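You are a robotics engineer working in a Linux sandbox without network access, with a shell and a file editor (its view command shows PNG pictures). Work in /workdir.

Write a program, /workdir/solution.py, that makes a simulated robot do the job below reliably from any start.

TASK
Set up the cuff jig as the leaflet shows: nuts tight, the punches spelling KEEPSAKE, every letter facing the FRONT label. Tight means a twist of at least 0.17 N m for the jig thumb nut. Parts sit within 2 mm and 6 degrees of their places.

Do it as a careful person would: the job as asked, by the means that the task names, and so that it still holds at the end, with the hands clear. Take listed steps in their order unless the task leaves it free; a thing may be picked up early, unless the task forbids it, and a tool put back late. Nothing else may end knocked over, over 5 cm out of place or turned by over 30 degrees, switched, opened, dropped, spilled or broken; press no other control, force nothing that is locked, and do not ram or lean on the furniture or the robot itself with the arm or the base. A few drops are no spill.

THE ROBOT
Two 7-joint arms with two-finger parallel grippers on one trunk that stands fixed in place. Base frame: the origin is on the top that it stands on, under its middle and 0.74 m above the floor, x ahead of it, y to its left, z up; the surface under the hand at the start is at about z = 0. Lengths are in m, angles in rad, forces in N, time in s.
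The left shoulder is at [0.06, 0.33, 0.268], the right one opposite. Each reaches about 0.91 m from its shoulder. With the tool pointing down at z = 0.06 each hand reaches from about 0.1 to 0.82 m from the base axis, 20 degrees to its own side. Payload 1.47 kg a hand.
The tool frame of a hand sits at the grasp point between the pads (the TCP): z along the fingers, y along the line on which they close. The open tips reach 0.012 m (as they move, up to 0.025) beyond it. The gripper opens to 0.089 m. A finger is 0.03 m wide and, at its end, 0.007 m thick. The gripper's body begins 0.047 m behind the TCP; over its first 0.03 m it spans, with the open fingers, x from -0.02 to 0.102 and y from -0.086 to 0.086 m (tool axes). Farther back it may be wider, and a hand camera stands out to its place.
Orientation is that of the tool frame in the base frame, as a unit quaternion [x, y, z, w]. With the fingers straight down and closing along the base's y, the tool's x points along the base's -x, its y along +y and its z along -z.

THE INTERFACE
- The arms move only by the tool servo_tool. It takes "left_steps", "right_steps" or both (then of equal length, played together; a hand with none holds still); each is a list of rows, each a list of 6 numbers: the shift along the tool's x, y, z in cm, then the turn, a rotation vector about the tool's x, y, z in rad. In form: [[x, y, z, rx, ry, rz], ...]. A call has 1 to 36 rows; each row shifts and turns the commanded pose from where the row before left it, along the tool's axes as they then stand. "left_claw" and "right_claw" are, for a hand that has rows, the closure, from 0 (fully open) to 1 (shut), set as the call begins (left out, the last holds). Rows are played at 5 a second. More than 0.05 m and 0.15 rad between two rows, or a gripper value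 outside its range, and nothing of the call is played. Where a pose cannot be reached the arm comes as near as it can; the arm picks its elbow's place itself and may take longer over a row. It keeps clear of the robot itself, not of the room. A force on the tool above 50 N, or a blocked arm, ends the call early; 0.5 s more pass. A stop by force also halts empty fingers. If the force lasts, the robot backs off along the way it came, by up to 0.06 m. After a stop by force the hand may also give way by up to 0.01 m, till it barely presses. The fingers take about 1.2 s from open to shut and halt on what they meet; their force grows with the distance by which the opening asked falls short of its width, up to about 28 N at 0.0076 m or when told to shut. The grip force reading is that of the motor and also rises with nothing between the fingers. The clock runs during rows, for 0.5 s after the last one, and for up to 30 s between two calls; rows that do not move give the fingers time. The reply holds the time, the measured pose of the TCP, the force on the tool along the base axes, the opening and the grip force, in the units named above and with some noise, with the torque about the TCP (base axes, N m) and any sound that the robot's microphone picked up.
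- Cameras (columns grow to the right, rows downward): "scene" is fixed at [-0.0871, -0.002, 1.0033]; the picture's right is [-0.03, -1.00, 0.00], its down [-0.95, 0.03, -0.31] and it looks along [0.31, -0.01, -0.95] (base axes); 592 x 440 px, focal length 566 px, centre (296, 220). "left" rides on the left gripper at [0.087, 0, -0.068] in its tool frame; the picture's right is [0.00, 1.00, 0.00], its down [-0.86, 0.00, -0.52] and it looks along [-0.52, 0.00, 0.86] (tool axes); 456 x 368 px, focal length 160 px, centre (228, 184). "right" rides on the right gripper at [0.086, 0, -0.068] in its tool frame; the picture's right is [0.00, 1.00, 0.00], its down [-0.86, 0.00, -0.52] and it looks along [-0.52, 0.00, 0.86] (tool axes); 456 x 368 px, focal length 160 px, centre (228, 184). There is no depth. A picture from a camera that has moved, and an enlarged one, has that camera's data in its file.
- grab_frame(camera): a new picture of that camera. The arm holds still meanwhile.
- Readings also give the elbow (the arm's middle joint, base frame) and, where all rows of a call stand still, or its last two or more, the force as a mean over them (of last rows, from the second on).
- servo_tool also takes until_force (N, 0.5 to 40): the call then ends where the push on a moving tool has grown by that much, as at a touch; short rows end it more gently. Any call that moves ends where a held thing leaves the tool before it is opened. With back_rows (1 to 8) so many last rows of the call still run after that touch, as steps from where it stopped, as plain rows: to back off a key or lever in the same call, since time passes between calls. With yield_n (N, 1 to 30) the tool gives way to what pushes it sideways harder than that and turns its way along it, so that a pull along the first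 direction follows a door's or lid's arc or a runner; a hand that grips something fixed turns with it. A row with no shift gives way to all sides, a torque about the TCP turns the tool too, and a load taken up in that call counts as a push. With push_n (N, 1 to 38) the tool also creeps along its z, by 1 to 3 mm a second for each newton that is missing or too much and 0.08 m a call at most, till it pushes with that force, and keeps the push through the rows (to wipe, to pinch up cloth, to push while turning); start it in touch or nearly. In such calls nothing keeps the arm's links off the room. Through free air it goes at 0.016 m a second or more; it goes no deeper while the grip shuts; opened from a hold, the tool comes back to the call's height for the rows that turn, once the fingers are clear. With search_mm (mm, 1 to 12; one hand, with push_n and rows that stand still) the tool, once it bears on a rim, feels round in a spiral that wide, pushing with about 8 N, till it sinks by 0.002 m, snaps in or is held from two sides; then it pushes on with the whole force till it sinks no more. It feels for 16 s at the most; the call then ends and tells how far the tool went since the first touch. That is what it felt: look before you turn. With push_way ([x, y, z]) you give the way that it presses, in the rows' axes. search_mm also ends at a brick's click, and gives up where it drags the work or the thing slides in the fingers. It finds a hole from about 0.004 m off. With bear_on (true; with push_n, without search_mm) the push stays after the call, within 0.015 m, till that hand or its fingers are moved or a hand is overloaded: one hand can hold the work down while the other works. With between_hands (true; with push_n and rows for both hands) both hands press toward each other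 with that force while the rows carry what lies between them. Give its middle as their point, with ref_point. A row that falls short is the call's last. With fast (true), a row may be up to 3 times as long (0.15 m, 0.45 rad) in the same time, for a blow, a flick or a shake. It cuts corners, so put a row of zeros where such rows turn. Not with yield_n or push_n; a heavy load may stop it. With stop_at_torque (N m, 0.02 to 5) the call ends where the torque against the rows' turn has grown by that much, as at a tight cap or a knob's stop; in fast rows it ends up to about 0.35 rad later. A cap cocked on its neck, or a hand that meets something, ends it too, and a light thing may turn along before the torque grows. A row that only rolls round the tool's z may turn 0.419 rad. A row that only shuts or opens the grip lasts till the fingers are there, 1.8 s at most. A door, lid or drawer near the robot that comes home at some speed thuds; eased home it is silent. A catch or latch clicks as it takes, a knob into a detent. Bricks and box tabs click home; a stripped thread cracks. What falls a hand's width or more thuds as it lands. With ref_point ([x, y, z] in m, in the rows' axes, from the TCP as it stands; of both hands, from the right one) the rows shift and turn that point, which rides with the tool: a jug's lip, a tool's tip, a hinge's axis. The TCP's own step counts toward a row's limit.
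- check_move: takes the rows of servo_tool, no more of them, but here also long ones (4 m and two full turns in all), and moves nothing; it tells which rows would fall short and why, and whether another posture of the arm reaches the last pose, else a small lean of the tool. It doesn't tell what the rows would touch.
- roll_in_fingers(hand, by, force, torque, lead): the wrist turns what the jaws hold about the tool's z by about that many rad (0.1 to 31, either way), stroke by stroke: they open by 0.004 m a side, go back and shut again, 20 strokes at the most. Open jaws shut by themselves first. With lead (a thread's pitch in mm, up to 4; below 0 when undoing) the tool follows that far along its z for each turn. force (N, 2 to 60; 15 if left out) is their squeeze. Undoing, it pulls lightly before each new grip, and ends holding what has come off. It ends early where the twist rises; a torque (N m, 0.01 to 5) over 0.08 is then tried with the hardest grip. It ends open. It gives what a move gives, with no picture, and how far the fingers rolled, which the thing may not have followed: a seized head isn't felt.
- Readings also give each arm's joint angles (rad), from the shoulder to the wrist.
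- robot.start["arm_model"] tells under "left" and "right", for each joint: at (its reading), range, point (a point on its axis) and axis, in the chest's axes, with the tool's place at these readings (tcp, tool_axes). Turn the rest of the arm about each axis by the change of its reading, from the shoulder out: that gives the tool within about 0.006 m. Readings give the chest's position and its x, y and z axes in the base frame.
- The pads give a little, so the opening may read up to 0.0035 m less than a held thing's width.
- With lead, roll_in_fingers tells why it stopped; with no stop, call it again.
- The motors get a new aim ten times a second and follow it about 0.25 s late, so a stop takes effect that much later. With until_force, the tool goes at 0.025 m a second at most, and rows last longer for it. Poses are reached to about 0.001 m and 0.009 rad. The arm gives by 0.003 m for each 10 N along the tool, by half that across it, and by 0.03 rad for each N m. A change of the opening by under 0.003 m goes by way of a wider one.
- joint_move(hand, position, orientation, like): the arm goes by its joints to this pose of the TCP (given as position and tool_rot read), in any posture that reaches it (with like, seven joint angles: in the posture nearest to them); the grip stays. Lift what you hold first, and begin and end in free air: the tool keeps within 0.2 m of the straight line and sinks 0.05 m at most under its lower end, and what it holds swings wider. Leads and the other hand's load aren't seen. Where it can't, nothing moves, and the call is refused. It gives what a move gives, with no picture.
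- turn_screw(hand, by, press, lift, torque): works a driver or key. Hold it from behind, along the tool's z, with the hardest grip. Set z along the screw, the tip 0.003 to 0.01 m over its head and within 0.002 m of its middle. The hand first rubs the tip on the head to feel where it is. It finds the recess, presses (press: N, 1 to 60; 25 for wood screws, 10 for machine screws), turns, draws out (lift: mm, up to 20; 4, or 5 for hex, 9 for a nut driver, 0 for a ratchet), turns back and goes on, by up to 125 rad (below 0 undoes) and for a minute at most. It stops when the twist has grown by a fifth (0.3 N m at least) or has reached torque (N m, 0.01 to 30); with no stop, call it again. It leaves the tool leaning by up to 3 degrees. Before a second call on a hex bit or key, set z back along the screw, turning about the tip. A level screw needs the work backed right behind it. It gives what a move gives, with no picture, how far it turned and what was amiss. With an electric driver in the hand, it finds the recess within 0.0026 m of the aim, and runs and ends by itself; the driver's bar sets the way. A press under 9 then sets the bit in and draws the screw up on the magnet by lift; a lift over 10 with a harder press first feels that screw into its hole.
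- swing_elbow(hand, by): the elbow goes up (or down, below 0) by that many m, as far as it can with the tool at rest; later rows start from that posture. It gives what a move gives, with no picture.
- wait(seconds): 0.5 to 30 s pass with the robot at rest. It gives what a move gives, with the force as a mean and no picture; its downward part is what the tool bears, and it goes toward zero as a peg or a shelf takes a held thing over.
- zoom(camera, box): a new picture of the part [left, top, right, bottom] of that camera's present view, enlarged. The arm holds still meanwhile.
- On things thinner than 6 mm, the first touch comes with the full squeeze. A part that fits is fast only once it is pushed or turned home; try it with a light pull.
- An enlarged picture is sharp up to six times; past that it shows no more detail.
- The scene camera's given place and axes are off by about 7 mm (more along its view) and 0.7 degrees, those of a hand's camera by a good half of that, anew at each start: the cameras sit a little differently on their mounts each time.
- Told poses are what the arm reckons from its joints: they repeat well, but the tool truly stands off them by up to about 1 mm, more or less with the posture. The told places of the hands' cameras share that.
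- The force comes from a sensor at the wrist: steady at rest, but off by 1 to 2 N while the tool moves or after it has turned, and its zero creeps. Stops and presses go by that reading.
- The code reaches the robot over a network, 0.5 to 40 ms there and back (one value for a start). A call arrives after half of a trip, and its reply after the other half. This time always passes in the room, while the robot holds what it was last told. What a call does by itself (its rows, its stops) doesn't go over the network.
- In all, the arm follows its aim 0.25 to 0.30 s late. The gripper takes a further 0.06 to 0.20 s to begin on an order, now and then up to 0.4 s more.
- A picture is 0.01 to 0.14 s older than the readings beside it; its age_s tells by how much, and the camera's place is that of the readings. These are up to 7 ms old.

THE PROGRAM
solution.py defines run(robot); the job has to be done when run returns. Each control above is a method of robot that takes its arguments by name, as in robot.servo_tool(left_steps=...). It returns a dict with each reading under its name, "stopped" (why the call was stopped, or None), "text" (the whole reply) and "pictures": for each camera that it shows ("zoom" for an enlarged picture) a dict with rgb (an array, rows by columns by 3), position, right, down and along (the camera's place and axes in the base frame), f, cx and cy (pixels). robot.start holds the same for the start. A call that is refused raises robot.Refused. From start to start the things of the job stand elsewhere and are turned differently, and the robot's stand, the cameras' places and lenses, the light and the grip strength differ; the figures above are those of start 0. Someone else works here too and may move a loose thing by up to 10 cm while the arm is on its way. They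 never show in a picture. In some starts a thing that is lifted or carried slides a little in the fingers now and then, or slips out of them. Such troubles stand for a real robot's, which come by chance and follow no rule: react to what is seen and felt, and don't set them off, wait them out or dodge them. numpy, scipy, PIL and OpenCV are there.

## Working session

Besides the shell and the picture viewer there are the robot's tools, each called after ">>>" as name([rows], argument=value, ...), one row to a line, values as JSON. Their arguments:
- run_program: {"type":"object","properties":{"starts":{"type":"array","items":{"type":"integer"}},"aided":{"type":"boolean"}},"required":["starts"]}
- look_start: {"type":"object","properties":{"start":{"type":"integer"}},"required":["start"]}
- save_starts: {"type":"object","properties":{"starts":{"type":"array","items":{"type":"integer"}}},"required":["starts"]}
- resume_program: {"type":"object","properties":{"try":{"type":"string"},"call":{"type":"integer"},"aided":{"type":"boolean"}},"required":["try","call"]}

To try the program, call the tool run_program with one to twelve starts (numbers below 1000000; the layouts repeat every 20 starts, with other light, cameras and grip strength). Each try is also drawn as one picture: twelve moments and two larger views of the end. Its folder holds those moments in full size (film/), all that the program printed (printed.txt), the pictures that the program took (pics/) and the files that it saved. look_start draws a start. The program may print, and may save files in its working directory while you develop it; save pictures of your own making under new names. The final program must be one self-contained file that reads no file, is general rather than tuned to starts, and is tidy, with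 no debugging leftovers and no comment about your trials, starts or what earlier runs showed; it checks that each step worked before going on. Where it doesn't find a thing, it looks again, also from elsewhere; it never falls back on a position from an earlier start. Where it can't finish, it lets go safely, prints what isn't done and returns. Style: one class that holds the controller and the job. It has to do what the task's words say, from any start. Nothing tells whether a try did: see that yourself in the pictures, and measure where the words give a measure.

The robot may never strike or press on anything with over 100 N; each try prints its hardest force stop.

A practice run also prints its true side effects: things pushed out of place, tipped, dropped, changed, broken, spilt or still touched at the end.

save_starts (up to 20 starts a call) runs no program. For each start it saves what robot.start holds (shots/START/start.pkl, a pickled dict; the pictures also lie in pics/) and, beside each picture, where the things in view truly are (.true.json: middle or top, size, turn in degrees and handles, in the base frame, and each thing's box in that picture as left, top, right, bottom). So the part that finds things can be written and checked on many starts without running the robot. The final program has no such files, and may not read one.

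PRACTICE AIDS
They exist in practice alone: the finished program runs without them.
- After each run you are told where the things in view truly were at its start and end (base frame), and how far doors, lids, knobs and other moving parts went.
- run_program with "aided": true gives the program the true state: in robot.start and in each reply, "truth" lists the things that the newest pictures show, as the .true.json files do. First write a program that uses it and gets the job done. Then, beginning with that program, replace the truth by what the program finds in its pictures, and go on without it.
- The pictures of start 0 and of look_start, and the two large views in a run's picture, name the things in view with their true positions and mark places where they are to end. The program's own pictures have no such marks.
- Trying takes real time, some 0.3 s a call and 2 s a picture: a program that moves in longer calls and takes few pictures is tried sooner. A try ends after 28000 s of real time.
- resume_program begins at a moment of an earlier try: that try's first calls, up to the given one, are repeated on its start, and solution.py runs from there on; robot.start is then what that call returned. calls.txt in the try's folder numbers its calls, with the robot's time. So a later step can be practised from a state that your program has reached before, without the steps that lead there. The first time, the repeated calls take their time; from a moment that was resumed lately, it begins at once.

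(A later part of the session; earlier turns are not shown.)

```bash
cd /workdir && cat src/b_vis.py src/c_plan.py
```

```text
# ---------------------------------------------------------------- pictures

DIRECTIONS = 12


def make_shot(picture, tool, mount, opening, grey):
    """A picture with its camera's pose, the log of its balanced colours and the hand's outline."""
    rgb = cv2.GaussianBlur(np.float32(picture["rgb"] / grey), (0, 0), 0.8)
    shot = Record(rgb=rgb, log=np.log(rgb + 12), tool=tool, camera=tool @ mount, opening=opening,
                  f=picture["f"], centre=np.array([picture["cx"], picture["cy"]]) - 0.5, maps={})
    clear = np.zeros(rgb.shape[:2], np.uint8)
    clear[3:-3, 3:-3] = 1
    for box in hand_boxes(opening)[:7]:
        outline = project(shot, placed(tool, corners_of(box + [[-1, 1], [0, 0], [0, 1]])))
        cv2.fillConvexPoly(clear, cv2.convexHull(np.int32(outline.clip(-9999, 9999))), 0)
    shot.clear = clear
    return shot


def project(shot, points):
    seen = (points - shot.camera[:3, 3]) @ shot.camera[:3, :3]
    return shot.f * seen[..., :2] / seen[..., 2:].clip(5) + shot.centre


def rays(shot, pixels):
    flat = (pixels - shot.centre) / shot.f
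    return unit(np.concatenate([flat, np.ones_like(flat[..., :1])], -1) @ shot.camera[:3, :3].T)


def on_level(shot, pixels, height):
    eye, ray = shot.camera[:3, 3], rays(shot, pixels)
    return eye + ray * (height - eye[2]) / ray[..., 2:].clip(max=-0.05)


def cell(shot, pixels):
    """Row and column indices; what lies outside the picture gets its border."""
    rows, columns = shot.clear.shape
    index = np.rint(pixels).clip(0, [columns - 1, rows - 1]).astype(int)
    return index[..., 1], index[..., 0]


def sample(image, pixels):
    return cv2.remap(image, np.float32(pixels), None, cv2.INTER_LINEAR, borderMode=cv2.BORDER_REPLICATE)


def in_sight(shot, points, scene):
    """Which points are in the picture and hidden neither by the hand nor by a (shape, pose)."""
    return (shot.clear[cell(shot, project(shot, points))] > 0) & ~screened(points, shot.camera[:3, 3], scene)


def ramp(value, low, high):
    return ((value - low) / (high - low)).clip(0, 1)


def colour_map(shot, colour):
    """How well each pixel suits a material, from 0 to 1."""
    if colour not in shot.maps:
        red, green, blue = np.moveaxis(shot.log, -1, 0)
        warm, yellow = red - green, green - blue
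        if colour == "dark":
            size = int(26 * shot.f / shot.camera[2, 3]) | 1
            disc = cv2.getStructuringElement(cv2.MORPH_RECT, (size, size))
            fit = ramp(cv2.morphologyEx(red.copy(), cv2.MORPH_BLACKHAT, disc), 0.1, 0.4) * ramp(warm, -0.3, -0.2)
        else:
            fit = {"steel": ramp(abs(red - blue), 0.45, 0.3),
                   "wood": ramp(yellow, 0.15, 0.3) * ramp(warm, 0.45, 0.35),
                   "blue": ramp(warm, -0.15, -0.35),
                   "brass": ramp(yellow - warm, 0.3, 0.5) * ramp(warm, -0.2, -0.1),
                   "copper": np.maximum(ramp(warm - yellow / 2, 0.04, 0.14) * ramp(yellow, -0.05, 0.05),
                                        0.7 * ramp(shot.rgb[..., 0], 190, 220))}[colour]
        shot.maps[colour] = fit * shot.clear
    return shot.maps[colour]


def edge_map(shot):
    """For each direction, how near each pixel is to an edge that runs that way."""
    if "edges" not in shot.maps:
        smooth = cv2.GaussianBlur(shot.log, (0, 0), 0.7) * 1000
        dx, dy = (cv2.Sobel(smooth, -1, i, 1 - i, scale=1 / 8) for i in (1, 0))
        size = np.hypot(dx, dy)
        floor = max(16, 2.5 * np.median(size.max(2)))
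        edge = cv2.Canny(np.int16(dx), np.int16(dy), floor, 2 * floor, L2gradient=True) > 0
        angle = np.arctan2((2 * dx * dy).sum(2), (dx * dx - dy * dy).sum(2)) / 2 + np.pi / 2
        layers = []
        for way in np.arange(DIRECTIONS) * np.pi / DIRECTIONS:
            match = edge & (abs(np.sin(angle - way)) < 0.28)
            layers.append(cv2.distanceTransform(np.uint8(~match), cv2.DIST_L2, 3))
        shot.maps["edges"] = 1 / (1 + (np.array(layers) / max(2, 0.8 * shot.f / shot.camera[2, 3])) ** 2)
    return shot.maps["edges"]


def outline_of(shape):
    """Few edge samples of a shape's main body, each with the normals of its two faces."""
    rows = []
    for a, b in edges_of(shape.boxes[0]) if len(shape.boxes) else []:
        normals = [axis * np.sign(a - shape.boxes[0].mean(1)) for axis in np.eye(3)[a == b]]
        if norm(b - a) > 5:
            rows += [np.r_[row, *normals] for row in line(a, b, np.sqrt(norm(b - a)) * 1.3)]
    for x, radius, low, high in shape.rounds if shape is NUT else []:
        for z, side in ((low, -1), (high, 1)):
            rows += [np.r_[row, UP * side, row[4], -row[3], 0] for row in circle(x, radius, z)[::2]]
    return np.array(rows)


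def tint(shape, poses, shots):
    """Colour fit along the middle of a shape, less that on its worse side, for a stack of poses."""
    size = np.ptp(shape.bounds, axis=1)
    middle = shape.boxes[0].mean(1) if len(shape.boxes) else np.zeros(3)
    core = placed(poses, middle + np.outer(np.linspace(-0.4, 0.4, 7), np.diag(size)[size.argmax()]))
    fit, count = 0, 1
    for shot in shots:
        aside = unit(np.cross(core[:, -1] - core[:, 0], core[:, 3] - shot.camera[:3, 3])) * (0.7 * size[1] + 3)
        where = cell(shot, project(shot, core + np.multiply.outer([0, -1, 1], aside[:, None])))
        fit = fit + colour_map(shot, shape.colour)[where].sum(-1)
        count = count + shot.clear[where].sum(-1)
    inside, *beside = fit / count
    return inside if shape is JIG else (inside - 0.5 * np.max(beside, 0)).clip(0)


def coppery(pose, shot):
    """The share of a blank at this pose that shows copper's own colour rather than glare."""
    red, green, blue = shot.log[cell(shot, project(shot, placed(pose, line([-75, 0, 1], [75, 0, 1])[:, :3])))].T
    return np.mean((red - green - (green - blue) / 2 > 0.07) & (green - blue > 0.1))


def rate(shape, poses, shots):
    """Rough agreement of a stack of poses with the pictures, from 0 to 1."""
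    rows = outline_of(shape)
    fit, count = 0, 0
    for shot in shots:
        seen = inv(shot.camera) @ poses
        points = placed(seen, rows[:, :3])
        way, first, second = (rows[:, i:i + 3] @ seen[:, :3, :3].swapaxes(1, 2) for i in (3, 6, 9))
        first, second = (first * points).sum(-1) < 0, (second * points).sum(-1) < 0
        weight = (first ^ second) + 0.4 * (first & second)
        flat = points[..., :2] / points[..., 2:].clip(5)
        way = way[..., :2] - flat * way[..., 2:]
        layer = np.rint(np.arctan2(way[..., 1], way[..., 0]) / np.pi * DIRECTIONS).astype(int) % DIRECTIONS
        where = cell(shot, flat * shot.f + shot.centre)
        fit = fit + (weight * np.where(shot.clear[where], edge_map(shot)[(layer, *where)], 0.35)).sum(1)
        count = count + weight.sum(1)
    return fit / count * (0.5 + 0.5 * tint(shape, poses, shots))


def segments(shot, colour):
    """End pixels of the straight edges that border on a material."""
    found = [np.zeros((0, 2, 2))]
    for channel in (0, 2):
        image = np.uint8(ramp(shot.log[..., channel], 2.8, 5.6) * 255)
        lines = cv2.createLineSegmentDetector(quant=1.0).detect(image)[0]
        if lines is not None:
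            found.append(lines.reshape(-1, 2, 2))
    ends = np.concatenate(found)
    near = cv2.dilate(colour_map(shot, colour), np.ones((7, 7)))
    ends = ends[near[cell(shot, ends.mean(1))] > 0.4]
    return ends[np.argsort(-norm(ends[:, 1] - ends[:, 0], axis=1))[:120]]


def edge_guesses(shape, shots, floor):
    """Poses that put a long edge of a boxy shape on a straight edge in the pictures."""
    size = np.ptp(shape.boxes[0], axis=1)
    found = [(shot, segments(shot, shape.colour)) for shot in shots]
    lines = [on_level(shot, ends, floor + size.min()) for shot, ends in found]
    for (one, ends), (other, others) in combinations(found, 2):
        eye, ray, sight = one.camera[:3, 3], rays(one, ends), rays(other, others)
        normal = unit(np.cross(sight[:, 0], sight[:, 1]))
        depth = (normal @ (other.camera[:3, 3] - eye))[:, None, None] / (np.einsum("jk,iek->jie", normal, ray) + 1e-9)
        points = eye + depth[..., None] * ray
        miss = norm(project(other, points.mean(2)) - others.mean(1)[:, None], axis=-1)
        lines.append(points[miss < 0.4 * norm(others[:, 1] - others[:, 0], axis=1)[:, None]])
    lines = np.concatenate(lines)
    share = norm(lines[:, 1] - lines[:, 0], axis=1) / size.max()
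    sound = (share > 0.3) & (share < 1.2) & (abs(lines[..., 2] - floor - 55) < 70).all(1)
    lines = lines[sound][np.argsort(abs(share[sound] - 1))[:250]]
    lines = np.concatenate([lines, lines[:, ::-1]])
    if not len(lines):
        return np.zeros((0, 4, 4))
    rails = [edge for edge in edges_of(shape.boxes[0]) if norm(edge[1] - edge[0]) > size.max() - 1]
    rails = np.array([rails[0], rails[0][::-1]] if shape is PUNCH else rails)
    rolls = range(0, 360, 15) if size[1] < 1.5 * size.min() else (-20, 0, 20) if shape is BLANK else [0]
    rolls = frame(turn=np.outer(rolls, [1, 0, 0]))
    mates = (rolls[:, None] @ inv(along(rails[:, 0], rails[:, 1]))).reshape(-1, 4, 4)
    return (along(lines[:, 0], lines[:, 1])[:, None] @ mates).reshape(-1, 4, 4)


def blob_guesses(shape, shots, floor):
    """Poses of a small round shape, at any lean and height, behind each patch of its colour."""
    leans = [lean * np.array([np.cos(a), np.sin(a), 0]) for lean in (45, 90, 135) for a in np.arange(12) * np.pi / 6]
    turns, places = frame(turn=leans + [[0, 0, 0], [180, 0, 0]]), [np.zeros((0, 3))]
    for shot in shots:
        patches = np.uint8(colour_map(shot, shape.colour) > 0.5)
        _, _, stats, middles = cv2.connectedComponentsWithStats(patches)
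        area = stats[1:, cv2.CC_STAT_AREA] * (shot.camera[2, 3] / shot.f) ** 2
        for height in range(0, 80, 7) if len(shots) > 1 else [9]:
            places.append(on_level(shot, middles[1:][(area > 80) & (area < 1800)], floor + height))
    return (frame(np.vstack(places))[:, None] @ turns).reshape(-1, 4, 4)


def distinct(poses, scores, count, distance, angle):
    """Indices of the best poses that differ from each other."""
    order, kept = np.argsort(-scores), []
    while len(order) and len(kept) < count:
        kept.append(order[0])
        shift, turn = apart(poses[order[0]], poses[order])
        order = order[(shift > distance) | (turn > angle)]
    return kept


def nudged(poses, steps, axes):
    """Poses shifted, and turned about their own origins, by steps given in the axes."""
    moved = frame(turn=steps[..., 3:] @ axes.T) @ poses
    moved[..., :3, 3] = poses[..., :3, 3] + steps[..., :3] @ axes.T
    return moved


def climb(shape, poses, shots, spread, axes=np.eye(3), tries=40, rounds=5):
    """Improve each pose by ever smaller random steps; returns poses and their scores."""
    random, rows = np.random.default_rng(0), np.arange(len(poses))
    for scale in 0.65 ** np.arange(rounds):
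        steps = random.normal(size=(len(poses), tries, 6)) * spread * scale
        steps *= random.random(steps.shape) < 0.6
        steps[:, 0] = 0
        tried = nudged(poses[:, None], steps, axes)
        scores = rate(shape, tried.reshape(-1, 4, 4), shots).reshape(-1, tries)
        poses = tried[rows, scores.argmax(1)]
    return poses, scores.max(1)


def measure(shot, shape, pose, reach, scene=()):
    """Look across each visible edge of a shape, about reach mm far, for the edge in the picture."""
    eye = shot.camera[:3, 3]
    rows, own_eye = [shape.edges], placed(inv(pose), [eye])[0]
    for x, radius, low, high in shape.rounds:
        towards = own_eye[:2] - [x, 0]
        for side in SIDES:
            angle = np.arctan2(towards[1], towards[0]) + side * np.arccos(min(radius / norm(towards), 1))
            foot = [x + radius * np.cos(angle), radius * np.sin(angle)]
            rows.append(line(foot + [low], foot + [high]))
    rows = np.vstack(rows)
    points, way = placed(pose, rows[:, :3]), rows[:, 3:] @ pose[:3, :3].T
    visible = in_sight(shot, points, [(shape, pose), *scene])
    visible &= norm(np.cross(unit(points - eye), way), axis=1) > 0.25
    points, way = points[visible], way[visible]
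    if not len(points):
        return Record(points=points, normals=points, offsets=np.zeros(0), found=np.zeros(0, bool))
    pixels = project(shot, points)
    run = unit(project(shot, points + 0.1 * way) - pixels)
    across = run[:, ::-1] * [-1, 1]
    size = (points - eye) @ shot.camera[:3, 2] / shot.f
    width = max(reach / np.median(size), 1.5)
    steps = np.arange(-int(2.5 * width) - 2, int(2.5 * width) + 3)
    comb = pixels[:, None] + across[:, None] * steps[:, None]
    profile = np.mean([sample(shot.rgb, comb + k * run[:, None]) for k in range(-2, 3)], 0)
    slope, steps = norm(profile[:, 2:] - profile[:, :-2], axis=2), steps[2:-2]
    left, here, right = slope[:, :-2], slope[:, 1:-1], slope[:, 2:]
    peak = (here >= left) & (here > right) & (here > 4 + 0.04 * profile[:, 2:-2].mean(2))
    best = np.arange(len(points)), (peak * np.sqrt(here) * np.exp(-0.5 * (steps / width) ** 2)).argmax(1)
    fine = 0.5 * (left - right)[best] / (left - 2 * here + right)[best].clip(max=-1e-6)
    normals = np.c_[across, -(across * (pixels - shot.centre)).sum(1) / shot.f] @ shot.camera[:3, :3].T
    return Record(points=points, normals=normals, offsets=(steps[best[1]] + fine.clip(-1, 1)) * size, found=peak[best])


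def leverage(edges, origin, axes):
    """How a small shift and turn about the origin moves each measured edge."""
    return np.c_[edges.normals @ axes, np.radians(np.cross(edges.points - origin, edges.normals)) @ axes]


def robust_step(slopes, offsets, reach, leeway, so_far):
    """Least squares that discounts stray edges and keeps the total step near its leeway."""
    step, stiffness = np.zeros(len(so_far)), (max(reach, 0.6) / np.asarray(leeway, float)) ** 2
    for scale in np.geomspace(1, 0.35, 8) * reach:
        weight = 1 / (1 + ((offsets - slopes @ step) / scale) ** 2)
        step = np.linalg.solve(slopes.T @ (slopes * weight[:, None]) + np.diag(stiffness),
                               slopes.T @ (weight * offsets) - stiffness * so_far)
    return step


def fit(members, pose, shots, leeway=(9, 9, 9, 9, 9, 9), axes=np.eye(3), scene=(), reach=2.0, anchor=None):
    """Fit a rigid group of (shape, pose in the group); returns its pose and the share of edges met.

    The leeway counts from the anchor, or else from the pose at which the fit begins.
    """
    anchor = pose if anchor is None else anchor
    total = np.r_[(pose - anchor)[:3, 3] @ axes, turn_of(pose @ inv(anchor)) @ axes]
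    for reach in np.geomspace(reach, 0.4, 6):
        group = [(shape, pose @ place) for shape, place in members]
        edges = [measure(shot, *member, reach, [*group, *scene]) for shot in shots for member in group]
        found = np.concatenate([e.found for e in edges])
        slopes = np.vstack([leverage(e, pose[:3, 3], axes) for e in edges])[found]
        offsets = np.concatenate([e.offsets for e in edges])[found]
        step = robust_step(slopes, offsets, reach, leeway, total)
        pose, total = nudged(pose, step, axes), total + step
    return pose, np.sum(abs(offsets - slopes @ step) < 0.5) / max(len(found), 25)


def detect(shape, shots, floor, allowed=None, count=12):
    """The likeliest rough poses of a shape anywhere in the pictures, best first, with scores."""
    poses = (blob_guesses if shape is NUT else edge_guesses)(shape, shots, floor)
    tints = tint(shape, poses, shots)
    poses = poses[np.argsort(-tints)[:min(12000, np.sum(tints > 0.25))]]
    poses = poses[allowed(poses)] if allowed and len(poses) else poses
    if not len(poses):
        return poses, np.zeros(0)
    scores = np.concatenate([rate(shape, poses[i:i + 2000], shots) for i in range(0, len(poses), 2000)])
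    turn = np.degrees(3 / np.ptp(shape.bounds))
    spread = np.array([2, 2, 2, turn, turn, turn]) * ([1, 1, 0.5, 0, 0, 1] if len(shots) == 1 else 1)
    poses, scores = climb(shape, poses[distinct(poses, scores, 40, 3, 20)], shots, spread)
    scores = scores * allowed(poses) if allowed else scores
    best = [i for i in distinct(poses, scores, count, 3, 20) if scores[i] > 0.2]
    return poses[best], scores[best]


def fit_mount(shots, guesses, scene=()):
    """The camera's true place on the hand and the jig's pose, from views of the jig and the fingers."""
    corners = corners_of(JIG.boxes[0])
    wanted = [project(shot, placed(guess, corners)) for shot, guess in zip(shots, guesses)]

    def adopt(x):
        mount = nudged(MOUNT, x[:6], np.eye(3))
        for shot in shots:
            shot.camera = shot.tool @ mount
        return mount, nudged(guesses[0], x[6:], np.eye(3))

    def misses(x):
        points = placed(adopt(x)[1], corners)
        return np.r_[np.ravel([project(shot, points) for shot in shots]) - np.ravel(wanted), x / leeway]

    leeway = np.array([4, 4, 4, 0.7, 0.7, 0.7, 20, 20, 20, 0.15, 0.15, 5])
    total = least_squares(misses, np.zeros(12)).x
    for reach in np.geomspace(2, 0.4, 10):
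        (mount, jig), slopes, offsets = adopt(total), [], []
        for shot in shots:
            on_jig = measure(shot, JIG, jig, reach, [(shape, jig @ place) for shape, place in scene])
            whole = Record(**{**vars(shot), "clear": np.pad(np.ones_like(shot.clear)[3:-3, 3:-3], 3)})
            on_hand = measure(whole, finger_shape(shot.opening), shot.tool, 1.5 * reach)
            for edges, moves in ((on_jig, 1), (on_hand, 0)):
                slopes.append(np.c_[-leverage(edges, shot.camera[:3, 3], shot.tool[:3, :3]),
                                    moves * leverage(edges, jig[:3, 3], np.eye(3))][edges.found])
                offsets.append(edges.offsets[edges.found])
        total += robust_step(np.vstack(slopes), np.concatenate(offsets), reach, leeway, total)
    return adopt(total)


def patch(shot, pose, half_x, half_y):
    """Brightness of a flat piece of surface seen square on, at 4 pixels a mm."""
    x, y = np.meshgrid(np.arange(-half_x, half_x + 0.1, 0.25), np.arange(half_y, -half_y - 0.1, -0.25))
    return sample(shot.rgb, project(shot, placed(pose, np.dstack([x, y, 0 * x])))).mean(2)


def chamfer_evidence(pose, shots):
    """Above zero if close pictures show the slots' chamfers on the +z side of a bar, below if on its -z."""
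    evidence = 0
    for shot, side in product(shots, SIDES):
        face = pose @ frame(turn=[90 - 90 * side, 0, 0])
        offset = shot.camera[:3, 3] - face[:3, 3]
        if unit(offset) @ face[:3, 2] > 0.42 and norm(offset) < 0.35 * shot.f:
            edges = measure(shot, CHAMFERS, face, 0.3)
            evidence += side * np.sum((edges.found & (abs(edges.offsets) < 0.5)) - 0.5)
    return evidence


def glyph(strokes):
    image = np.zeros((35, 35), np.uint8)
    lines = [np.int32((np.reshape(stroke, (-1, 2)) * [4, -4] + 17) * 16) for stroke in strokes]
    return cv2.GaussianBlur(np.float32(cv2.polylines(image, lines, False, 255, 4, cv2.LINE_AA, 4)), (0, 0), 1.5)


GLYPHS = {
    "K": glyph([(-2, -2.8, -2, 2.8), (2, 2.8, -1.2, 0, 2.3, -2.8)]),
    "E": glyph([(1.9, 2.75, -1.6, 2.75, -1.6, -2.75, 1.9, -2.75), (-1.6, 0.1, 1.6, 0.1)]),
    "P": glyph([(-1.7, -2.8, -1.7, 2.75, 1, 2.75, 2.1, 1.9, 2.1, 0.6, 1, -0.3, -1.7, -0.3)]),
    "S": glyph([(1.6, 2.5, 0, 2.9, -1.5, 2.3, -1.7, 1, 0, 0.1, 1.8, -0.9, 1.6, -2.3, 0, -2.9, -1.8, -2.4)]),
    "A": glyph([(-2.5, -2.8, 0, 2.8, 2.5, -2.8), (-1.7, -1.5, 1.7, -1.5)])}
LETTER_FACES = np.array([frame([0, 0, 35]), frame([0, -5, 25.8], [90, 0, 0]) @ np.diag([1.15, 1.15, 1, 1])])


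def lettering(pose, shots, scene=()):
    """For each letter, the evidence that it is on a punch's head and on its -y side, and its best match."""
    evidence, best = np.zeros((2, len(GLYPHS)))
    for shot, face in product(shots, pose @ LETTER_FACES):
        facing = unit(shot.camera[:3, 3] - face[:3, 3]) @ face[:3, 2]
        if facing > 0.2 and in_sight(shot, placed(face, square(0, 3, 3, 0)), scene).all():
            seen = patch(shot, face, 5.25, 5.25)
            match = np.array([cv2.matchTemplate(seen, g, cv2.TM_CCOEFF_NORMED).max() for g in GLYPHS.values()])
            match *= ramp(seen[6:-6, 6:-6].std(), 1.5, 4)
            evidence, best = evidence + (match - 0.5).clip(0), np.maximum(best, match)
    return dict(zip(GLYPHS, zip(evidence, best)))


def read_punch(pose, shots, scene=()):
    """A punch's letter, or None if in doubt, and its pose turned so that the lettered side is its -y."""
    readings = [(*found, letter, turned) for turned in pose @ yawed(np.arange(4) * 90)
                for letter, found in lettering(turned, shots, scene).items()]
    (evidence, match, letter, turned), rival = sorted(readings, key=lambda reading: -reading[0])[:2]
    return letter if match > 0.7 and evidence > rival[0] + 0.12 else None, turned


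def fit_held(part, expected, shots, scene):
    """The pose of a part in the fingers, where it may have slid down or, less likely, pivoted.

    The camera lies in the plane of the pads, so mainly letters and edges across that plane tell.
    """
    axes, members, leeway = shots[0].tool[:3, :3], [(part.shape, np.eye(4))], (0.8, 0.1, 0.8, 0.1, 1.2, 0.2)
    down = unit(axes[2, 1] * axes[:, 1] - UP)

    def merit(pose):
        evidence = 20 * lettering(pose, shots, scene)[part.letter][0] if part.letter else 0
        for shot in shots:
            edges = measure(shot, part.shape, pose, 0.4, scene)
            telling = ramp(norm(edges.normals @ axes[:, ::2], axis=1), 0, 0.5)
            evidence += telling @ ((edges.found & (abs(edges.offsets) < 0.5)) - 0.4)
        shift = (pose - expected)[:3, 3]
        drop = max(shift @ down, 0)
        return evidence - 0.1 * drop - norm(np.r_[shift - drop * down, apart(pose, expected)[1]])

    others, scores = climb(part.shape, np.array([expected] * 24), shots, np.array([6, 0, 6, 0, 8, 0]), axes)
    guesses = [(frame(drop * down) @ expected, None) for drop in range(0, 25, 2)]
    guesses += product(others[distinct(others, scores, 4, 1.5, 3)], [None, expected])
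    return max((fit(members, pose, shots, leeway, axes, scene, 1, anchor)[0] for pose, anchor in guesses), key=merit)


# ---------------------------------------------------------------- grasps and room

def pads(depths, offsets, pitches=range(0, 360, 15)):
    """Ways to lay the pads on a spot: their pitch, how far the tips pass it, how far off their middle it is."""
    return {(pitch, depth, offset): depths[depth] + offsets[offset]
            for pitch, depth, offset in product(pitches, depths, offsets)}


def handling(shape, closings, spots, ways, **traits):
    """Give a shape its traits and its grasps, which are tool poses in its frame.

    A grasp combines a closing (turn of the closing axis from y, width), a spot and a way to lay
    the pads on it.  Spots and ways are dictionaries of their costs.
    """
    rows = np.array([[*turn, *spot, pitch, -offset, 0, depth - fingertip(width), width, spots[spot] + cost]
                     for (turn, width), spot, ((pitch, depth, offset), cost) in product(closings, spots, ways.items())])
    poses = frame(rows[:, 3:6], rows[:, :3]) @ frame(turn=np.outer(rows[:, 6], [0, 1, 0])) @ frame(rows[:, 7:10])
    hull = np.vstack([line(a, b, 8)[:, :3] for a, b in edges_of(shape.bounds)])
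    roomy = distance_to(hand_boxes(30)[6:], placed(inv(poses), hull)).min(1) > 6
    vars(shape).update(traits, grasps=poses[roomy], widths=rows[roomy, 10], costs=rows[roomy, 11])


def turns(*vectors):
    return frame(turn=vectors)


# entry: how deep a part goes into its seat; short: how far above it the part may be let go;
# alike: turns that change nothing; mistakes: poses that pictures confuse; stances: ways to
# stand it on the mat, the most useful first.
handling(BLANK, [(UP * yaw, 16) for yaw in (0, 180)],
         {(x, 0, 0): abs(x) / 20 for x in (0, -20, 20, -40, 40)},
         pads({4.5: 0}, {0: 0}) | pads({1: 1}, {-15: 0, 15: 0}, (150, 160, 200, 210)),
         entry=4.0, short=1.3, alike=yawed([0, 180]), mistakes=frame([[0, 0, -2], [0, 0, 2]]),
         stances=[turns([0, 0, 0])])
handling(BAR, [(UP * yaw, 26) for yaw in (0, 180)] + [((90 * s, 0, 0), 20) for s in SIDES],
         {(x, 0, 0): abs(x) / 20 for x in range(-80, 81, 20)}, pads({5: 0, 1: 0.7, -3: 2}, {0: 0}),
         entry=33.0, short=2.5, alike=yawed([0, 180]), mistakes=turns([90, 0, 0]),
         stances=[turns([0, 0, 0]), turns([0, 90, 0], [0, -90, 0]), turns([180, 0, 0], [90, 0, 0], [-90, 0, 0])])
handling(NUT, [(UP * yaw, 23.4) for yaw in range(0, 360, 15)],
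         {(0, 0, 2.5): 0}, pads({6: 0, 3: 0.5, 0: 1.5}, {0: 0, -6: 0.5, 6: 0.5}),
         entry=7.0, short=3.0, alike=yawed(np.arange(0, 360, 30)), mistakes=frame([[0, 0, 5]], [180, 0, 0]),
         stances=[turns([0, 0, 0]), frame(turn=[90, 0, 0]) @ yawed(np.arange(0, 360, 30)), turns([180, 0, 0])])
handling(PUNCH, [(UP * yaw, 10) for yaw in range(0, 360, 90)],
         {(0, 0, 25): 0, (0, 0, 10): 0.6, (0, 0, -5): 1.5},
         pads({10: 0, 4: 0.5, 0.5: 1, -2: 2.5}, {0: 0, -10: 0.3, 10: 0.3}),
         entry=25.0, short=6.0, alike=yawed([0]), mistakes=frame([[0, 0, 8.2]], [180, 0, 0]),
         stances=[frame(turn=[90, 0, 0]) @ yawed([0, 90, 180, 270])])

MAP_CORNER, MAP_SIZE = np.array([-100, -850]), np.array([1000, 1600])


def map_cell(points):
    """Indices into a map of the table, which has cells of 1 mm."""
    index = (np.rint(points[..., :2]).astype(int) - MAP_CORNER).clip(0, MAP_SIZE - 1)
    return index[..., 0], index[..., 1]


def headroom(heights, poses, points):
    """How far the points, given in the poses' frames, stay above a height map."""
    where = placed(poses, points)
    return (where[..., 2] - heights[map_cell(where)]).min()


@cache
def hand_skin(width, gap):
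    """Points on the fingers, from shut on a part to a gap beside it, and on the rest of the hand."""
    shut, opened = hand_boxes(width), hand_boxes(min(width + 2 * gap, 89))
    boxes = np.stack([np.minimum(shut, opened)[..., 0], np.maximum(shut, opened)[..., 1]], -1)
    return np.vstack([skin(box, 4) for box in boxes[:4]]), np.vstack([skin(box, 12) for box in boxes[4:]])


def backed(tool, distance):
    """The tool drawn upward in the plane of its pads."""
    return frame(distance * unit(UP - tool[2, 1] * tool[:3, 1])) @ tool


def levelled(pose, axes, limit=6):
    """The pose with those of its axes that are nearly level made level."""
    for axis in axes:
        slope = np.degrees(np.arcsin(pose[2, axis].clip(-1, 1)))
        if abs(slope) < limit:
            pose = nudged(pose, np.r_[0, 0, 0, slope * unit(np.cross(UP, pose[:3, axis]))], np.eye(3))
    return pose


def make_thing(name, shape, base=None, seat=(0, 0, 0), letter=None):
    """A thing of the job; a part has its seat on a base."""
    return Record(name=name, shape=shape, base=base, seat=frame(seat), letter=letter,
                  pose=None, mounted=False, tight=False, tries=0)
```

```bash
cd /workdir && sed -n 1,480p src/d_job.py
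```

```text
class CuffJigJob:
    """The controller and the job.  One arm works at a time while the other is raised out of the way."""

    def __init__(self, robot):
        self.robot, self.state, self.hand = robot, robot.start, None
        self.arms = robot.start["arm_model"]
        self.chest = frame(1000 * np.array(self.state["chest position"]))
        self.chest[:3, :3] = np.transpose(self.state["chest axes"])
        self.shoulders = {hand: placed(self.chest, 1000 * np.array(arm["point"]))[0] for hand, arm in self.arms.items()}
        self.offsets = {hand: 1000 * np.array(self.state[hand + "_position"])
                        - self.tool_behind(self.state["pictures"][hand])[:3, 3] for hand in self.arms}
        self.mounts, self.grey, self.floor = {}, 1.0, 5.0
        self.ground, self.room = np.zeros(MAP_SIZE, np.float32), np.zeros(MAP_SIZE, np.float32)
        self.blocked_poses, self.load = [], np.zeros((0, 3))
        self.jig, self.rack = make_thing("jig", JIG), make_thing("rack", RACK)
        self.blank = make_thing("blank", BLANK, self.jig, (0, 0, 28))
        self.bar = make_thing("guide bar", BAR, self.jig, (0, 0, 44))
        self.nuts = [make_thing(side + " nut", NUT, self.jig, (x, 0, 67)) for side, x in zip(("left", "right"), STUDS)]
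        self.punches = [make_thing(f"punch {i + 1} ({letter})", PUNCH, self.bar, (x, 0, 20), letter)
                        for i, (letter, x) in enumerate(zip(WORD, SLOTS))]
        self.parts = [self.blank, self.bar, *self.nuts, *self.punches]

    # ------------------------------------------------------------ arm

    @property
    def tool(self):
        turn = Rotation.from_quat(self.state[self.hand + "_tool_rot"]).as_rotvec(degrees=True)
        return frame(1000 * np.array(self.state[self.hand + "_position"]), turn)

    @property
    def opening(self):
        return 1000 * self.state[self.hand + "_gripper_width"]

    @property
    def joints(self):
        return np.array(self.state[self.hand + "_joint angles"])

    def bearing(self, point):
        x, y = point[:2] - self.shoulders[self.hand][:2]
        return np.degrees(np.arctan2(y, x))

    def forward(self, joints):
        """The tool's pose at these joint angles, and the joints' axes and points."""
        arm = self.arms[self.hand]
        axes, points = np.array(arm["axis"]), 1000 * np.array(arm["point"])
        links = [self.chest]
        for link in frame(points, np.degrees(axes * (joints - arm["at"])[:, None])) @ frame(-points):
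            links.append(links[-1] @ link)
        end = frame(1000 * np.array(arm["tcp"]))
        end[:3, :3] = np.transpose(arm["tool_axes"])
        links = np.array(links[1:])
        return links[-1] @ end, np.einsum("ijk,ik->ij", links[:, :3, :3], axes), placed(links, points[:, None])[:, 0]

    def posture(self, pose):
        """Joint angles with an upright elbow for a tool pose, and how far they stay from trouble (rad)."""
        arm = self.arms[self.hand]
        joints = np.array([arm["axis"][0][2] * np.radians(self.bearing(pose[:3, 3])), 0, 0, 2, 0, 1.14, 0])
        now, axes, _ = self.forward(joints)
        twist = inv(now) @ pose
        joints[6] = np.arctan2(twist[1, 0] - twist[0, 1], twist[0, 0] + twist[1, 1]) * (axes[6] @ now[:3, 2])
        for _ in range(25):
            now, axes, points = self.forward(joints)
            miss = np.r_[pose[:3, 3] - now[:3, 3], 200 * np.radians(turn_of(pose @ inv(now)))]
            if norm(miss) < 0.5:
                joints[6] = (joints[6] + np.pi) % (2 * np.pi) - np.pi
                low, high = np.transpose(arm["range"])
                spare = np.minimum(joints - low, high - joints) - [0, 0, 0, 0, 0.2, 0.1, 0.2]
                return joints, min(spare.min(), joints[3] - 0.5, joints[5] - 0.1)
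            slopes = np.c_[np.cross(axes, now[:3, 3] - points), 200 * axes].T * [1, 1, 0, 1, 1, 1, 1]
            step = slopes.T @ np.linalg.solve(slopes @ slopes.T + 50 * np.eye(6), miss)
            joints = joints + step / max(1, 2 * abs(step).max())
        return joints, -1.0

    def servo(self, path, opening=None, pace=35.0, **guards):
        """Take the tool through the poses at pace mm a row; True if nothing stopped it."""
        rows, at = [], self.tool
        for goal in path:
            distance, angle = apart(at, goal)
            count = int(max(distance / pace, angle / 7)) + 1
            shift, turn = (goal[:3, 3] - at[:3, 3]) / count, turn_of(inv(at) @ goal) / count
            for _ in range(count):
                rows.append(np.r_[shift @ at[:3, :3] / 10, np.radians(turn)].tolist())
                at = frame(shift) @ at @ frame(turn=turn)
        rows = rows or [[0.0] * 6]
        if opening is not None:
            guards[self.hand + "_claw"] = float(np.clip(1 - opening / 89, 0, 1))
        for first in range(0, len(rows), 36):
            self.state = self.robot.servo_tool(**{self.hand + "_steps": rows[first:first + 36]}, **guards)
            if self.state["stopped"]:
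                return False
        return True

    def grip(self, opening):
        self.servo([], opening)

    def settle(self, goal, within=0.4):
        """Go to a nearby pose and take out what the joints' friction leaves."""
        for _ in range(4):
            distance, angle = apart(self.tool, goal)
            if distance < within and angle < within or not self.servo([goal], pace=15):
                break

    def swing(self, pose, joints):
        try:
            self.state = self.robot.joint_move(
                hand=self.hand, position=(pose[:3, 3] / 1000).tolist(), like=joints.tolist(),
                orientation=Rotation.from_matrix(pose[:3, :3]).as_quat().tolist())
        except self.robot.Refused:
            return False
        return not self.state["stopped"]

    def route(self, goal, margin):
        """Poses on the joints' way to above a goal, high enough for the hand and what it holds."""
        points = np.vstack([*hand_skin(round(self.opening), 3), self.load])
        path = np.array([self.forward(joints)[0] for joints in np.linspace(self.joints, self.posture(goal)[0], 25)])
        path[0], path[-1] = self.tool, goal
        own = np.linspace(path[0, 2, 3], path[-1, 2, 3], len(path))
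        path[:, 2, 3] = 0
        path[:, 2, 3] = own.clip(margin - headroom(self.relief(margin), path, points))
        return path

    def travel(self, goal):
        """Bring the hand to a pose, or as low over it as is safe; False if the arm can't."""
        path = self.route(goal, 30)
        joints, spare = self.posture(path[-1])
        if spare < 0.03:
            return False
        if apart(self.tool, path[0])[0] > 3:
            self.servo(path[:1])
        return self.swing(path[-1], joints)

    def use(self, hand):
        """Raise the other arm out of the way and go on with this one."""
        if hand == self.hand:
            return
        self.hand = "left" if hand == "right" else "right"
        self.withdraw()
        twist = self.joints[2]
        joints = np.array([0.45 - twist, 0, twist, 0.35, 0, 1.9, self.joints[6]])
        if not self.swing(self.forward(joints)[0], joints):
            raise RuntimeError(f"the {self.hand} arm can't be raised out of the way")
        self.hand = hand
        self.grip(89)
        if hand in self.mounts:
            self.locate(self.jig)
        else:
            self.calibrate()

    def withdraw(self):
        if self.tool[2, 3] < 230:
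            self.servo([raised(self.tool, 250 - self.tool[2, 3])])

    # ------------------------------------------------------------ what is known of the table

    def scene(self, *without):
        """(shape, pose) of the things whose places are known."""
        return [(thing.shape, thing.pose) for thing in [self.jig, self.rack, *self.parts]
                if thing.pose is not None and thing not in without]

    def relief(self, margin, without=None):
        """Height map of the table, the robot's columns and the known things, widened by a margin."""
        heights = self.ground.copy()
        columns = [top + circle(0, 47, 0)[:, :3] for top in (self.chest[:3, 3], *self.shoulders.values())]
        points = np.vstack(columns + [placed(pose, shape.points) for shape, pose in self.scene(without)])
        np.maximum.at(heights, map_cell(points), points[:, 2])
        heights = cv2.morphologyEx(heights, cv2.MORPH_CLOSE, np.ones((5, 5)))
        return cv2.dilate(heights, np.ones((2 * margin + 1,) * 2))

    def assembly(self, thing):
        """A thing and the parts mounted on it."""
        return [thing] + [part for part in self.parts if part.mounted and thing is self.jig]

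    def members(self, thing):
        """(shape, pose in the thing's frame) of its assembly."""
        parts = self.assembly(thing)[1:]
        return [(thing.shape, np.eye(4))] + [(part.shape, inv(thing.pose) @ part.pose) for part in parts]

    def standing(self, pose):
        return raised(levelled(pose, (0, 1), 30), self.floor - pose[2, 3])

    def shift(self, thing, pose):
        for part in self.assembly(thing)[1:]:
            part.pose = pose @ inv(thing.pose) @ part.pose
        thing.pose = pose

    # ------------------------------------------------------------ looking

    @staticmethod
    def tool_behind(picture):
        axes = Rotation.from_matrix(np.c_[picture["right"], picture["down"], picture["along"]])
        return frame(1000 * np.array(picture["position"]), axes.as_rotvec(degrees=True)) @ inv(MOUNT)

    def photograph(self, points, margin=12):
        """An enlarged picture, from where the hand is, of the points and a margin round them."""
        mount, full = self.mounts.get(self.hand, MOUNT), self.robot.start["pictures"][self.hand]
        size = np.array(full["rgb"].shape[1::-1])
        view = Record(camera=self.tool @ mount, f=full["f"], centre=size / 2)
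        pixels = project(view, points[:, None] + margin * square(0, 1, 1, 0)).reshape(-1, 2).clip(0, size)
        half = size / 2 * np.clip((np.ptp(pixels, axis=0) / size).max(), 1 / 5, 1)
        middle = ((pixels.min(0) + pixels.max(0)) / 2).clip(half, size - half)
        box = np.rint(np.r_[middle - half, middle + half]).astype(int).tolist()
        picture = self.robot.zoom(camera=self.hand, box=box)["pictures"]["zoom"]
        tool = frame(self.offsets[self.hand]) @ self.tool_behind(picture)
        return make_shot(picture, tool, mount, self.opening, self.grey)

    def close_ups(self, shape, poses):
        """Pictures that show a shape at all of the poses: one for each half if it is long."""
        corners = corners_of(shape.bounds)
        halves = [corners.clip([0, -99, -99]), corners.clip(None, [0, 99, 99])] if corners.max() > 50 else [corners]
        return [self.photograph(placed(np.array(poses), half).reshape(-1, 3)) for half in halves]

    def views(self, centre, yaws=None, height=135, pitch=0):
        """Turn the camera round a point; yields at each view that the arm reaches."""
        out = (centre - self.shoulders[self.hand]) * [1, 1, 0]
        position = centre + UP * height + unit(out) * (np.clip(norm(out), 225, 680) - norm(out))
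        for yaw in self.bearing(centre) - np.array([300, 180, 60]) if yaws is None else yaws:
            if self.travel(downward(position, yaw, pitch)):
                yield

    def orbit(self, centre, radius):
        ring = np.vstack([centre + circle(0, radius, 0)[:, :3], centre + UP * 40, centre - UP * 40])
        return [self.photograph(ring, 0) for _ in self.views(centre)]

    def overviews(self):
        """Pairs of wide pictures of the table, from one place after another."""
        for x, y in ((340, -110), (360, -300), (360, 120)):
            centre = np.array([x, y, self.floor])
            yaws = self.bearing(centre) - np.array([40, 220])
            shots = [self.photograph(centre + square(0, 230, 420, 0)) for _ in self.views(centre, yaws, 335, 20)]
            if shots:
                yield shots

    def sightings(self, members, pose):
        """Pictures of the open fingers and the jig near a pose, each with the pose at which it seems to be."""
        shifts = frame(4 * np.vstack([np.zeros(3), np.eye(3), -np.eye(3)]))
        for _ in self.views(pose[:3, 3] + UP * 25, turn_of(pose)[2] + np.array([0, 90, 180, 270, 45, 225])):
            fingers = placed(self.tool, finger_shape(self.opening).points)
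            shot = self.photograph(np.vstack([placed(pose, corners_of(JIG.bounds)), fingers]), 4)
            found, scores = climb(JIG, np.array([pose] * 16), [shot], np.array([6, 6, 5, 0, 0, 1.5]), tries=60)
            guesses = [*shifts @ pose, *found[distinct(found, scores, 5, 3, 2)]]
            seen, quality = max((fit(members, guess, [shot], (9, 9, 9, 0.7, 0.7, 3)) for guess in guesses), key=second)
            if quality > 0.47:
                yield shot, seen

    def calibrate(self):
        """Find the jig, and measure on it how the camera sits on the hand."""
        known = [self.jig.pose] * (self.jig.pose is not None)
        spotted = (pose for shots in self.overviews() for pose in detect(JIG, shots[:1], self.floor, count=2)[0])
        members = self.members(self.jig)
        for pose in chain(known, spotted):
            pose = self.standing(pose) @ yawed(180 * any(pose[:3, 0] @ before[:3, 0] < 0 for before in known))
            seen = list(islice(self.sightings(members, pose), 4))
            if len(seen) >= 3:
                self.mounts[self.hand], pose = fit_mount(*zip(*seen), members)
                return self.shift(self.jig, levelled(pose, (0, 1)))
        raise RuntimeError("the jig was not found")

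    def find_front(self):
        """Turn the jig's frame so that the lettered label is on its -y side."""
        print_strength = {0: 0.045, 180: 0.045}
        for yaw in print_strength:
            face = self.jig.pose @ yawed(yaw) @ frame([0, -30, 9], [90, 0, 0])
            facing = np.degrees(np.arctan2(face[1, 2], face[0, 2]))
            for _ in self.views(self.jig.pose[:3, 3], facing + np.array([180, 155, 205])):
                shade = np.log(patch(self.photograph(placed(face, square(0, 20, 5, 0))), face, 18, 3).mean(0) + 12)
                print_strength[yaw] = (shade - cv2.GaussianBlur(shade[None], (0, 0), 10)[0]).std()
                break
        if max(print_strength.values()) < 1.5 * min(print_strength.values()):
            raise RuntimeError("the FRONT label was not found")
        self.jig.pose = self.jig.pose @ yawed(max(print_strength, key=print_strength.get))

    def map_table(self, shots):
        """Note the board, the bare parts of its mat, and the leaflet that rises behind it."""
        x, y = np.indices(MAP_SIZE // 2) * 2 + MAP_CORNER[:, None, None]
        grid, ring = np.dstack([x, y, 0 * x + self.floor]), placed(self.jig.pose, loop(square(0, 125, 50, 0))[:, :3])
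        votes = np.zeros(x.shape)
        for shot in shots:
            tone = shot.log - np.median(shot.log[cell(shot, project(shot, ring))], 0)
            plain = np.ptp(tone, axis=2) < 0.2
            where = cell(shot, project(shot, grid))
            votes += np.where(plain & (abs(tone[..., 1]) < 0.45), 1, -1.5)[where] * shot.clear[where]
            paper = (np.ptp(tone, axis=2) < 0.25) & (tone[..., 1] > 0.1)
            for ends in on_level(shot, segments(shot, "wood"), 0):
                away = unit(np.cross(UP, ends[1] - ends[0]))
                behind = away @ (ends[0] - self.jig.pose[:3, 3])
                away = away * np.sign(behind)
                beyond = cell(shot, project(shot, np.linspace(*ends) + 8 * away))
                if norm(ends[1] - ends[0]) > 100 and abs(behind) > 150 and away[0] > 0.7 and paper[beyond].mean() > 0.6:
                    foot = np.linspace(*(ends + np.outer(SIDES, 60 * unit(ends[1] - ends[0]))), 600)
                    slope = (foot + np.multiply.outer(np.arange(190), away + 2 * UP)[:, None]).reshape(-1, 3)
                    np.maximum.at(self.ground, map_cell(slope), slope[:, 2].clip(max=275))
        bare = cv2.morphologyEx(np.uint8(votes > 0), cv2.MORPH_OPEN, np.ones((5, 5))).repeat(2, 0).repeat(2, 1)
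        labels = cv2.connectedComponents(bare)[1]
        mat = np.uint8(labels == 1 + np.bincount(labels[map_cell(ring)], minlength=2)[1:].argmax())
        if mat.any():
            self.room = cv2.distanceTransform(mat, cv2.DIST_L2, 3)
            board = cv2.fillConvexPoly(0 * mat, cv2.convexHull(cv2.findNonZero(mat)), 1)
            self.ground = np.maximum(self.ground, np.float32(self.floor) * cv2.dilate(board, np.ones((11, 11))))

    def vacant(self, thing):
        """A test of poses for a thing: its core is above the table and clear of the other things."""
        size = np.ptp(thing.shape.bounds, axis=1)
        spine = np.eye(3)[size.argmax()] * (size.max() - size[1])
        core = np.outer(np.linspace(-0.4, 0.4, 7), spine) + thing.shape.bounds.mean(1)
        margin = min(size.min() / 2 - 2.5, 4.5)

        def test(poses):
            points = placed(poses, core)
            free = points[..., 2].min(1) > -3
            for shape, pose in self.scene(*self.assembly(thing)):
                if not (thing.shape is PUNCH and (shape is RACK or shape is BAR)):
                    solid = shape.boxes if len(shape.boxes) else [shape.bounds]
                    free &= (distance_to(solid, placed(inv(pose), points)) < margin).sum(1) < 2
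            return free
        return test

    def candidates(self, thing, guesses, shots):
        """The poses near rough guesses at which a thing's edges are met, best first."""
        shape, members, others = thing.shape, self.members(thing), self.scene(*self.assembly(thing))
        if thing.base:
            fits = [fit(members, guess, shots, scene=others) for guess in guesses]
            fits = sorted(fits, key=second, reverse=True)[:3 if shape is PUNCH else 1]
            fits += [fit(members, pose @ slip, shots, scene=others) for pose, _ in fits for slip in shape.mistakes]
        else:
            leeway = (9, 9, 0.05, 0.02, 0.02, 9)
            fits = [fit(members, self.standing(guess), shots, leeway, scene=others) for guess in guesses]
        return [pose for pose, quality in sorted(fits, key=second, reverse=True)
                if quality > 0.45 and self.vacant(thing)(pose[None])[0]]

    def recognise(self, thing, guesses, shots):
        """The pose of a thing, from rough guesses and pictures from several sides, or None."""
        shape, before = thing.shape, self.jig.pose if thing.pose is None else thing.pose
        for pose in self.candidates(thing, guesses, shots):
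            if shape is PUNCH:
                letter, pose = read_punch(pose, shots, self.scene(thing))
                if letter != thing.letter:
                    continue
                return pose
            if shape is NUT:
                return levelled(pose @ yawed(np.degrees(np.arctan2(pose[2, 1], pose[2, 0]))), (0, 2))
            if shape is BAR:
                evidence = chamfer_evidence(pose, shots) + 5 * pose[:3, 2] @ before[:3, 2]
                pose = levelled(pose @ frame(turn=[180 * (evidence < 0), 0, 0]), (1, 2), 2)
            if shape is BLANK:
                if max(coppery(pose, shot) for shot in shots) < 0.3:
                    continue
                pose = levelled(pose @ frame(turn=[180 * (pose[2, 2] < 0), 0, 0]), (1,))
            return pose @ yawed(180 * (pose[:3, 0] @ self.jig.pose[:3, 0] < 0))
        return None

    def details(self, shape, pose):
        """Close pictures of what tells one side of a part from the other: a bar's slots, a punch's ends."""
        if shape is BAR:
            return [self.photograph(placed(pose, square(0, 18, 5, 0))) for _ in self.views(pose[:3, 3], None, 70, 15)]
        shots = []
        for end in placed(pose, np.outer(SIDES, UP * 35)):
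            x, y, _ = pose[:3, 3] - end
            shots += [self.photograph(end[None], 20) for _ in self.views(end, [np.degrees(np.arctan2(y, x))], 60)]
        return shots

    def inspect(self, thing, centre):
        """Look for a thing round a point, from several sides; returns its pose or None."""
        shape = thing.shape
        shots = self.orbit(centre, np.ptp(shape.bounds) / 2 + (40 if shape is PUNCH or shape is NUT else 20))
        if len(shots) < 2:
            return None
        guesses = list(detect(shape, shots, self.floor, self.vacant(thing), 5)[0])
        guesses = self.candidates(thing, guesses + [thing.pose] * (thing.pose is not None), shots)
        pose = self.recognise(thing, guesses, shots)
        if guesses and (shape is BAR and not thing.mounted or shape is PUNCH and pose is None):
            pose = self.recognise(thing, guesses, shots + self.details(shape, guesses[0]))
        return pose

    def places_to_look(self, thing, shots):
        """Where a thing was last known, what ever wider pictures suggest, and then the table bit by bit."""
        last = (self.jig if thing.pose is None else thing).pose[:3, 3]
        if thing.pose is not None:
            yield last
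            shots = self.orbit(last, 100 + np.ptp(thing.shape.bounds) / 2)
        for wide in chain([shots], self.overviews()):
            poses, scores = detect(thing.shape, wide, self.floor, self.vacant(thing), 40) if wide else ([], [])
            if len(poses):
                yield from poses[distinct(poses, scores, 3, 50, 360), :3, 3]
        grid = np.array(list(product(range(130, 600, 100), range(-540, 400, 100), [self.floor + 15])))
        yield from grid[np.argsort(norm(grid - last, axis=1))[:24]]

    def locate(self, thing, shots=()):
        """Find a thing wherever it is now."""
        for centre in self.places_to_look(thing, shots):
            pose = self.inspect(thing, centre)
            if pose is not None and norm((pose[:3, 3] - centre)[:2]) > 40:
                self.shift(thing, pose)
                pose = self.inspect(thing, pose[:3, 3])
            if pose is not None:
                return self.shift(thing, pose)
        raise RuntimeError(f"the {thing.name} was not found")

    def track(self, thing, shots, load=()):
        """A thing's pose in pictures from one place, or None if it is not where it was."""
        lean, scene = 2 if thing.shape is PUNCH else 0.05, [*self.scene(*self.assembly(thing)), *load]
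        pose, quality = fit(self.members(thing), thing.pose, shots, (1, 1, 0.2, lean, lean, 2), scene=scene)
        return pose if quality > 0.38 and apart(pose, thing.pose)[0] < 4 else None

    def read_rack(self):
        """Find the punches that stand in the rack and share them out by their letters."""
        stands = sorted(self.rack.pose @ RACK_STANDS, key=lambda stand: apart(stand, self.jig.pose)[0])
        for turn in (0, 40, -40):
            ends, unread = placed(np.array(stands), np.outer(SIDES, UP * 35)).reshape(-1, 3), []
            yaws = self.bearing(ends.mean(0)) + turn - np.array([300, 180, 60])
            shots = [self.photograph(ends) for _ in self.views(ends.mean(0), yaws)]
            for stand in stands if shots else []:
                poses, scores = climb(PUNCH, np.array([stand] * 8), shots, np.array([2, 2, 0.3, 4, 4, 3]))
                pose, quality = fit([(PUNCH, np.eye(4))], poses[scores.argmax()], shots, scene=self.scene(), reach=1)
                letter, pose = read_punch(pose, shots, self.scene())
                takers = [punch for punch in self.punches if punch.letter == letter and punch.pose is None]
                if quality > 0.45 and takers:
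                    takers[0].pose = pose
                else:
                    unread.append(stand)
            if not unread:
                return
            stands = unread

    def survey(self):
        """With the jig found, balance the colours on the grey mat round it, and find everything else."""
        self.floor = self.jig.pose[2, 3]
        ring = placed(self.jig.pose, loop(square(0, 125, 50, 0))[:, :3])
        shot = self.photograph(ring)
        mat = np.median(shot.rgb[cell(shot, project(shot, ring[in_sight(shot, ring, self.scene())]))], 0)
        self.grey = mat / mat.mean()
        self.find_front()
        shots = next(self.overviews())
        self.map_table(shots)
        self.locate(self.rack, shots)
        self.read_rack()
        for part in (self.bar, *self.nuts, self.blank):
            self.locate(part, shots)

    # ------------------------------------------------------------ planning

    def destinations(self, part):
        """(base, poses in its frame) that a part may be taken to: its seat, else places to regrasp it."""
        yield part.base, part.seat @ part.shape.alike
        heights = self.relief(3, part)
        if part.shape is PUNCH:
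            mouths = (self.rack.pose @ RACK_STANDS)[:, :3, 3]
            empty = RACK_STANDS[heights[map_cell(mouths)] < self.floor + 26]
            yield self.rack, (empty[:, None] @ yawed([0, 90, 180, 270])).reshape(-1, 4, 4)
        room = self.free_mat(heights)
        spots = frame(np.pad(np.argwhere(room[::8, ::8] > 25) * 8 + MAP_CORNER, ((0, 0), (0, 1))))
        spots = spots[distinct(spots, room[map_cell(spots[:, :3, 3])], 4, 70, 360)]
        for stances in part.shape.stances:
            foot = placed(stances[0], part.shape.points)[:, 2].min()
            poses = spots[:, None, None] @ yawed(np.arange(0, 360, 45))[:, None] @ raised(stances, self.floor - foot)
            poses = poses.reshape(-1, 4, 4)
            yield None, poses[room[map_cell(placed(poses, part.shape.points[::7]))].min(1) > 8]

    def free_mat(self, heights):
        """Map of how far the bare, empty mat reaches round each place."""
        return np.minimum(self.room, cv2.distanceTransform(np.uint8(heights < self.floor + 1.5), cv2.DIST_L2, 3))

    def grasp_judge(self, part, gap):
        """A function that prices the risk of a tool pose at the part: infinite if it is not possible."""
        tight, easy, wide = (self.relief(margin, part) for margin in (int(gap > 3), 3, 7))

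        def price(tool, width):
            fingers, body = hand_skin(width, gap)
            way = np.array([backed(tool, distance) for distance in (0, 12, 30)])
            if headroom(tight, way, fingers) < -1.6 or headroom(wide, way, body) < 3:
                return np.inf
            spare = min(self.posture(tool)[1], self.posture(raised(tool, 80))[1])
            if spare < 0.05:
                return np.inf
            failures = sum(np.all(np.less(apart(tool, pose), (12, 20))) for pose in self.blocked_poses)
            return (headroom(easy, way, fingers) < 0) + 8 * max(0, 0.2 - spare) + 4 * failures
        return price

    def plan(self, part, gap, held=None):
        """The cheapest grasp and destination for a part, or None; a held grasp is kept to set it aside."""
        shape, price = part.shape, self.grasp_judge(part, gap)
```

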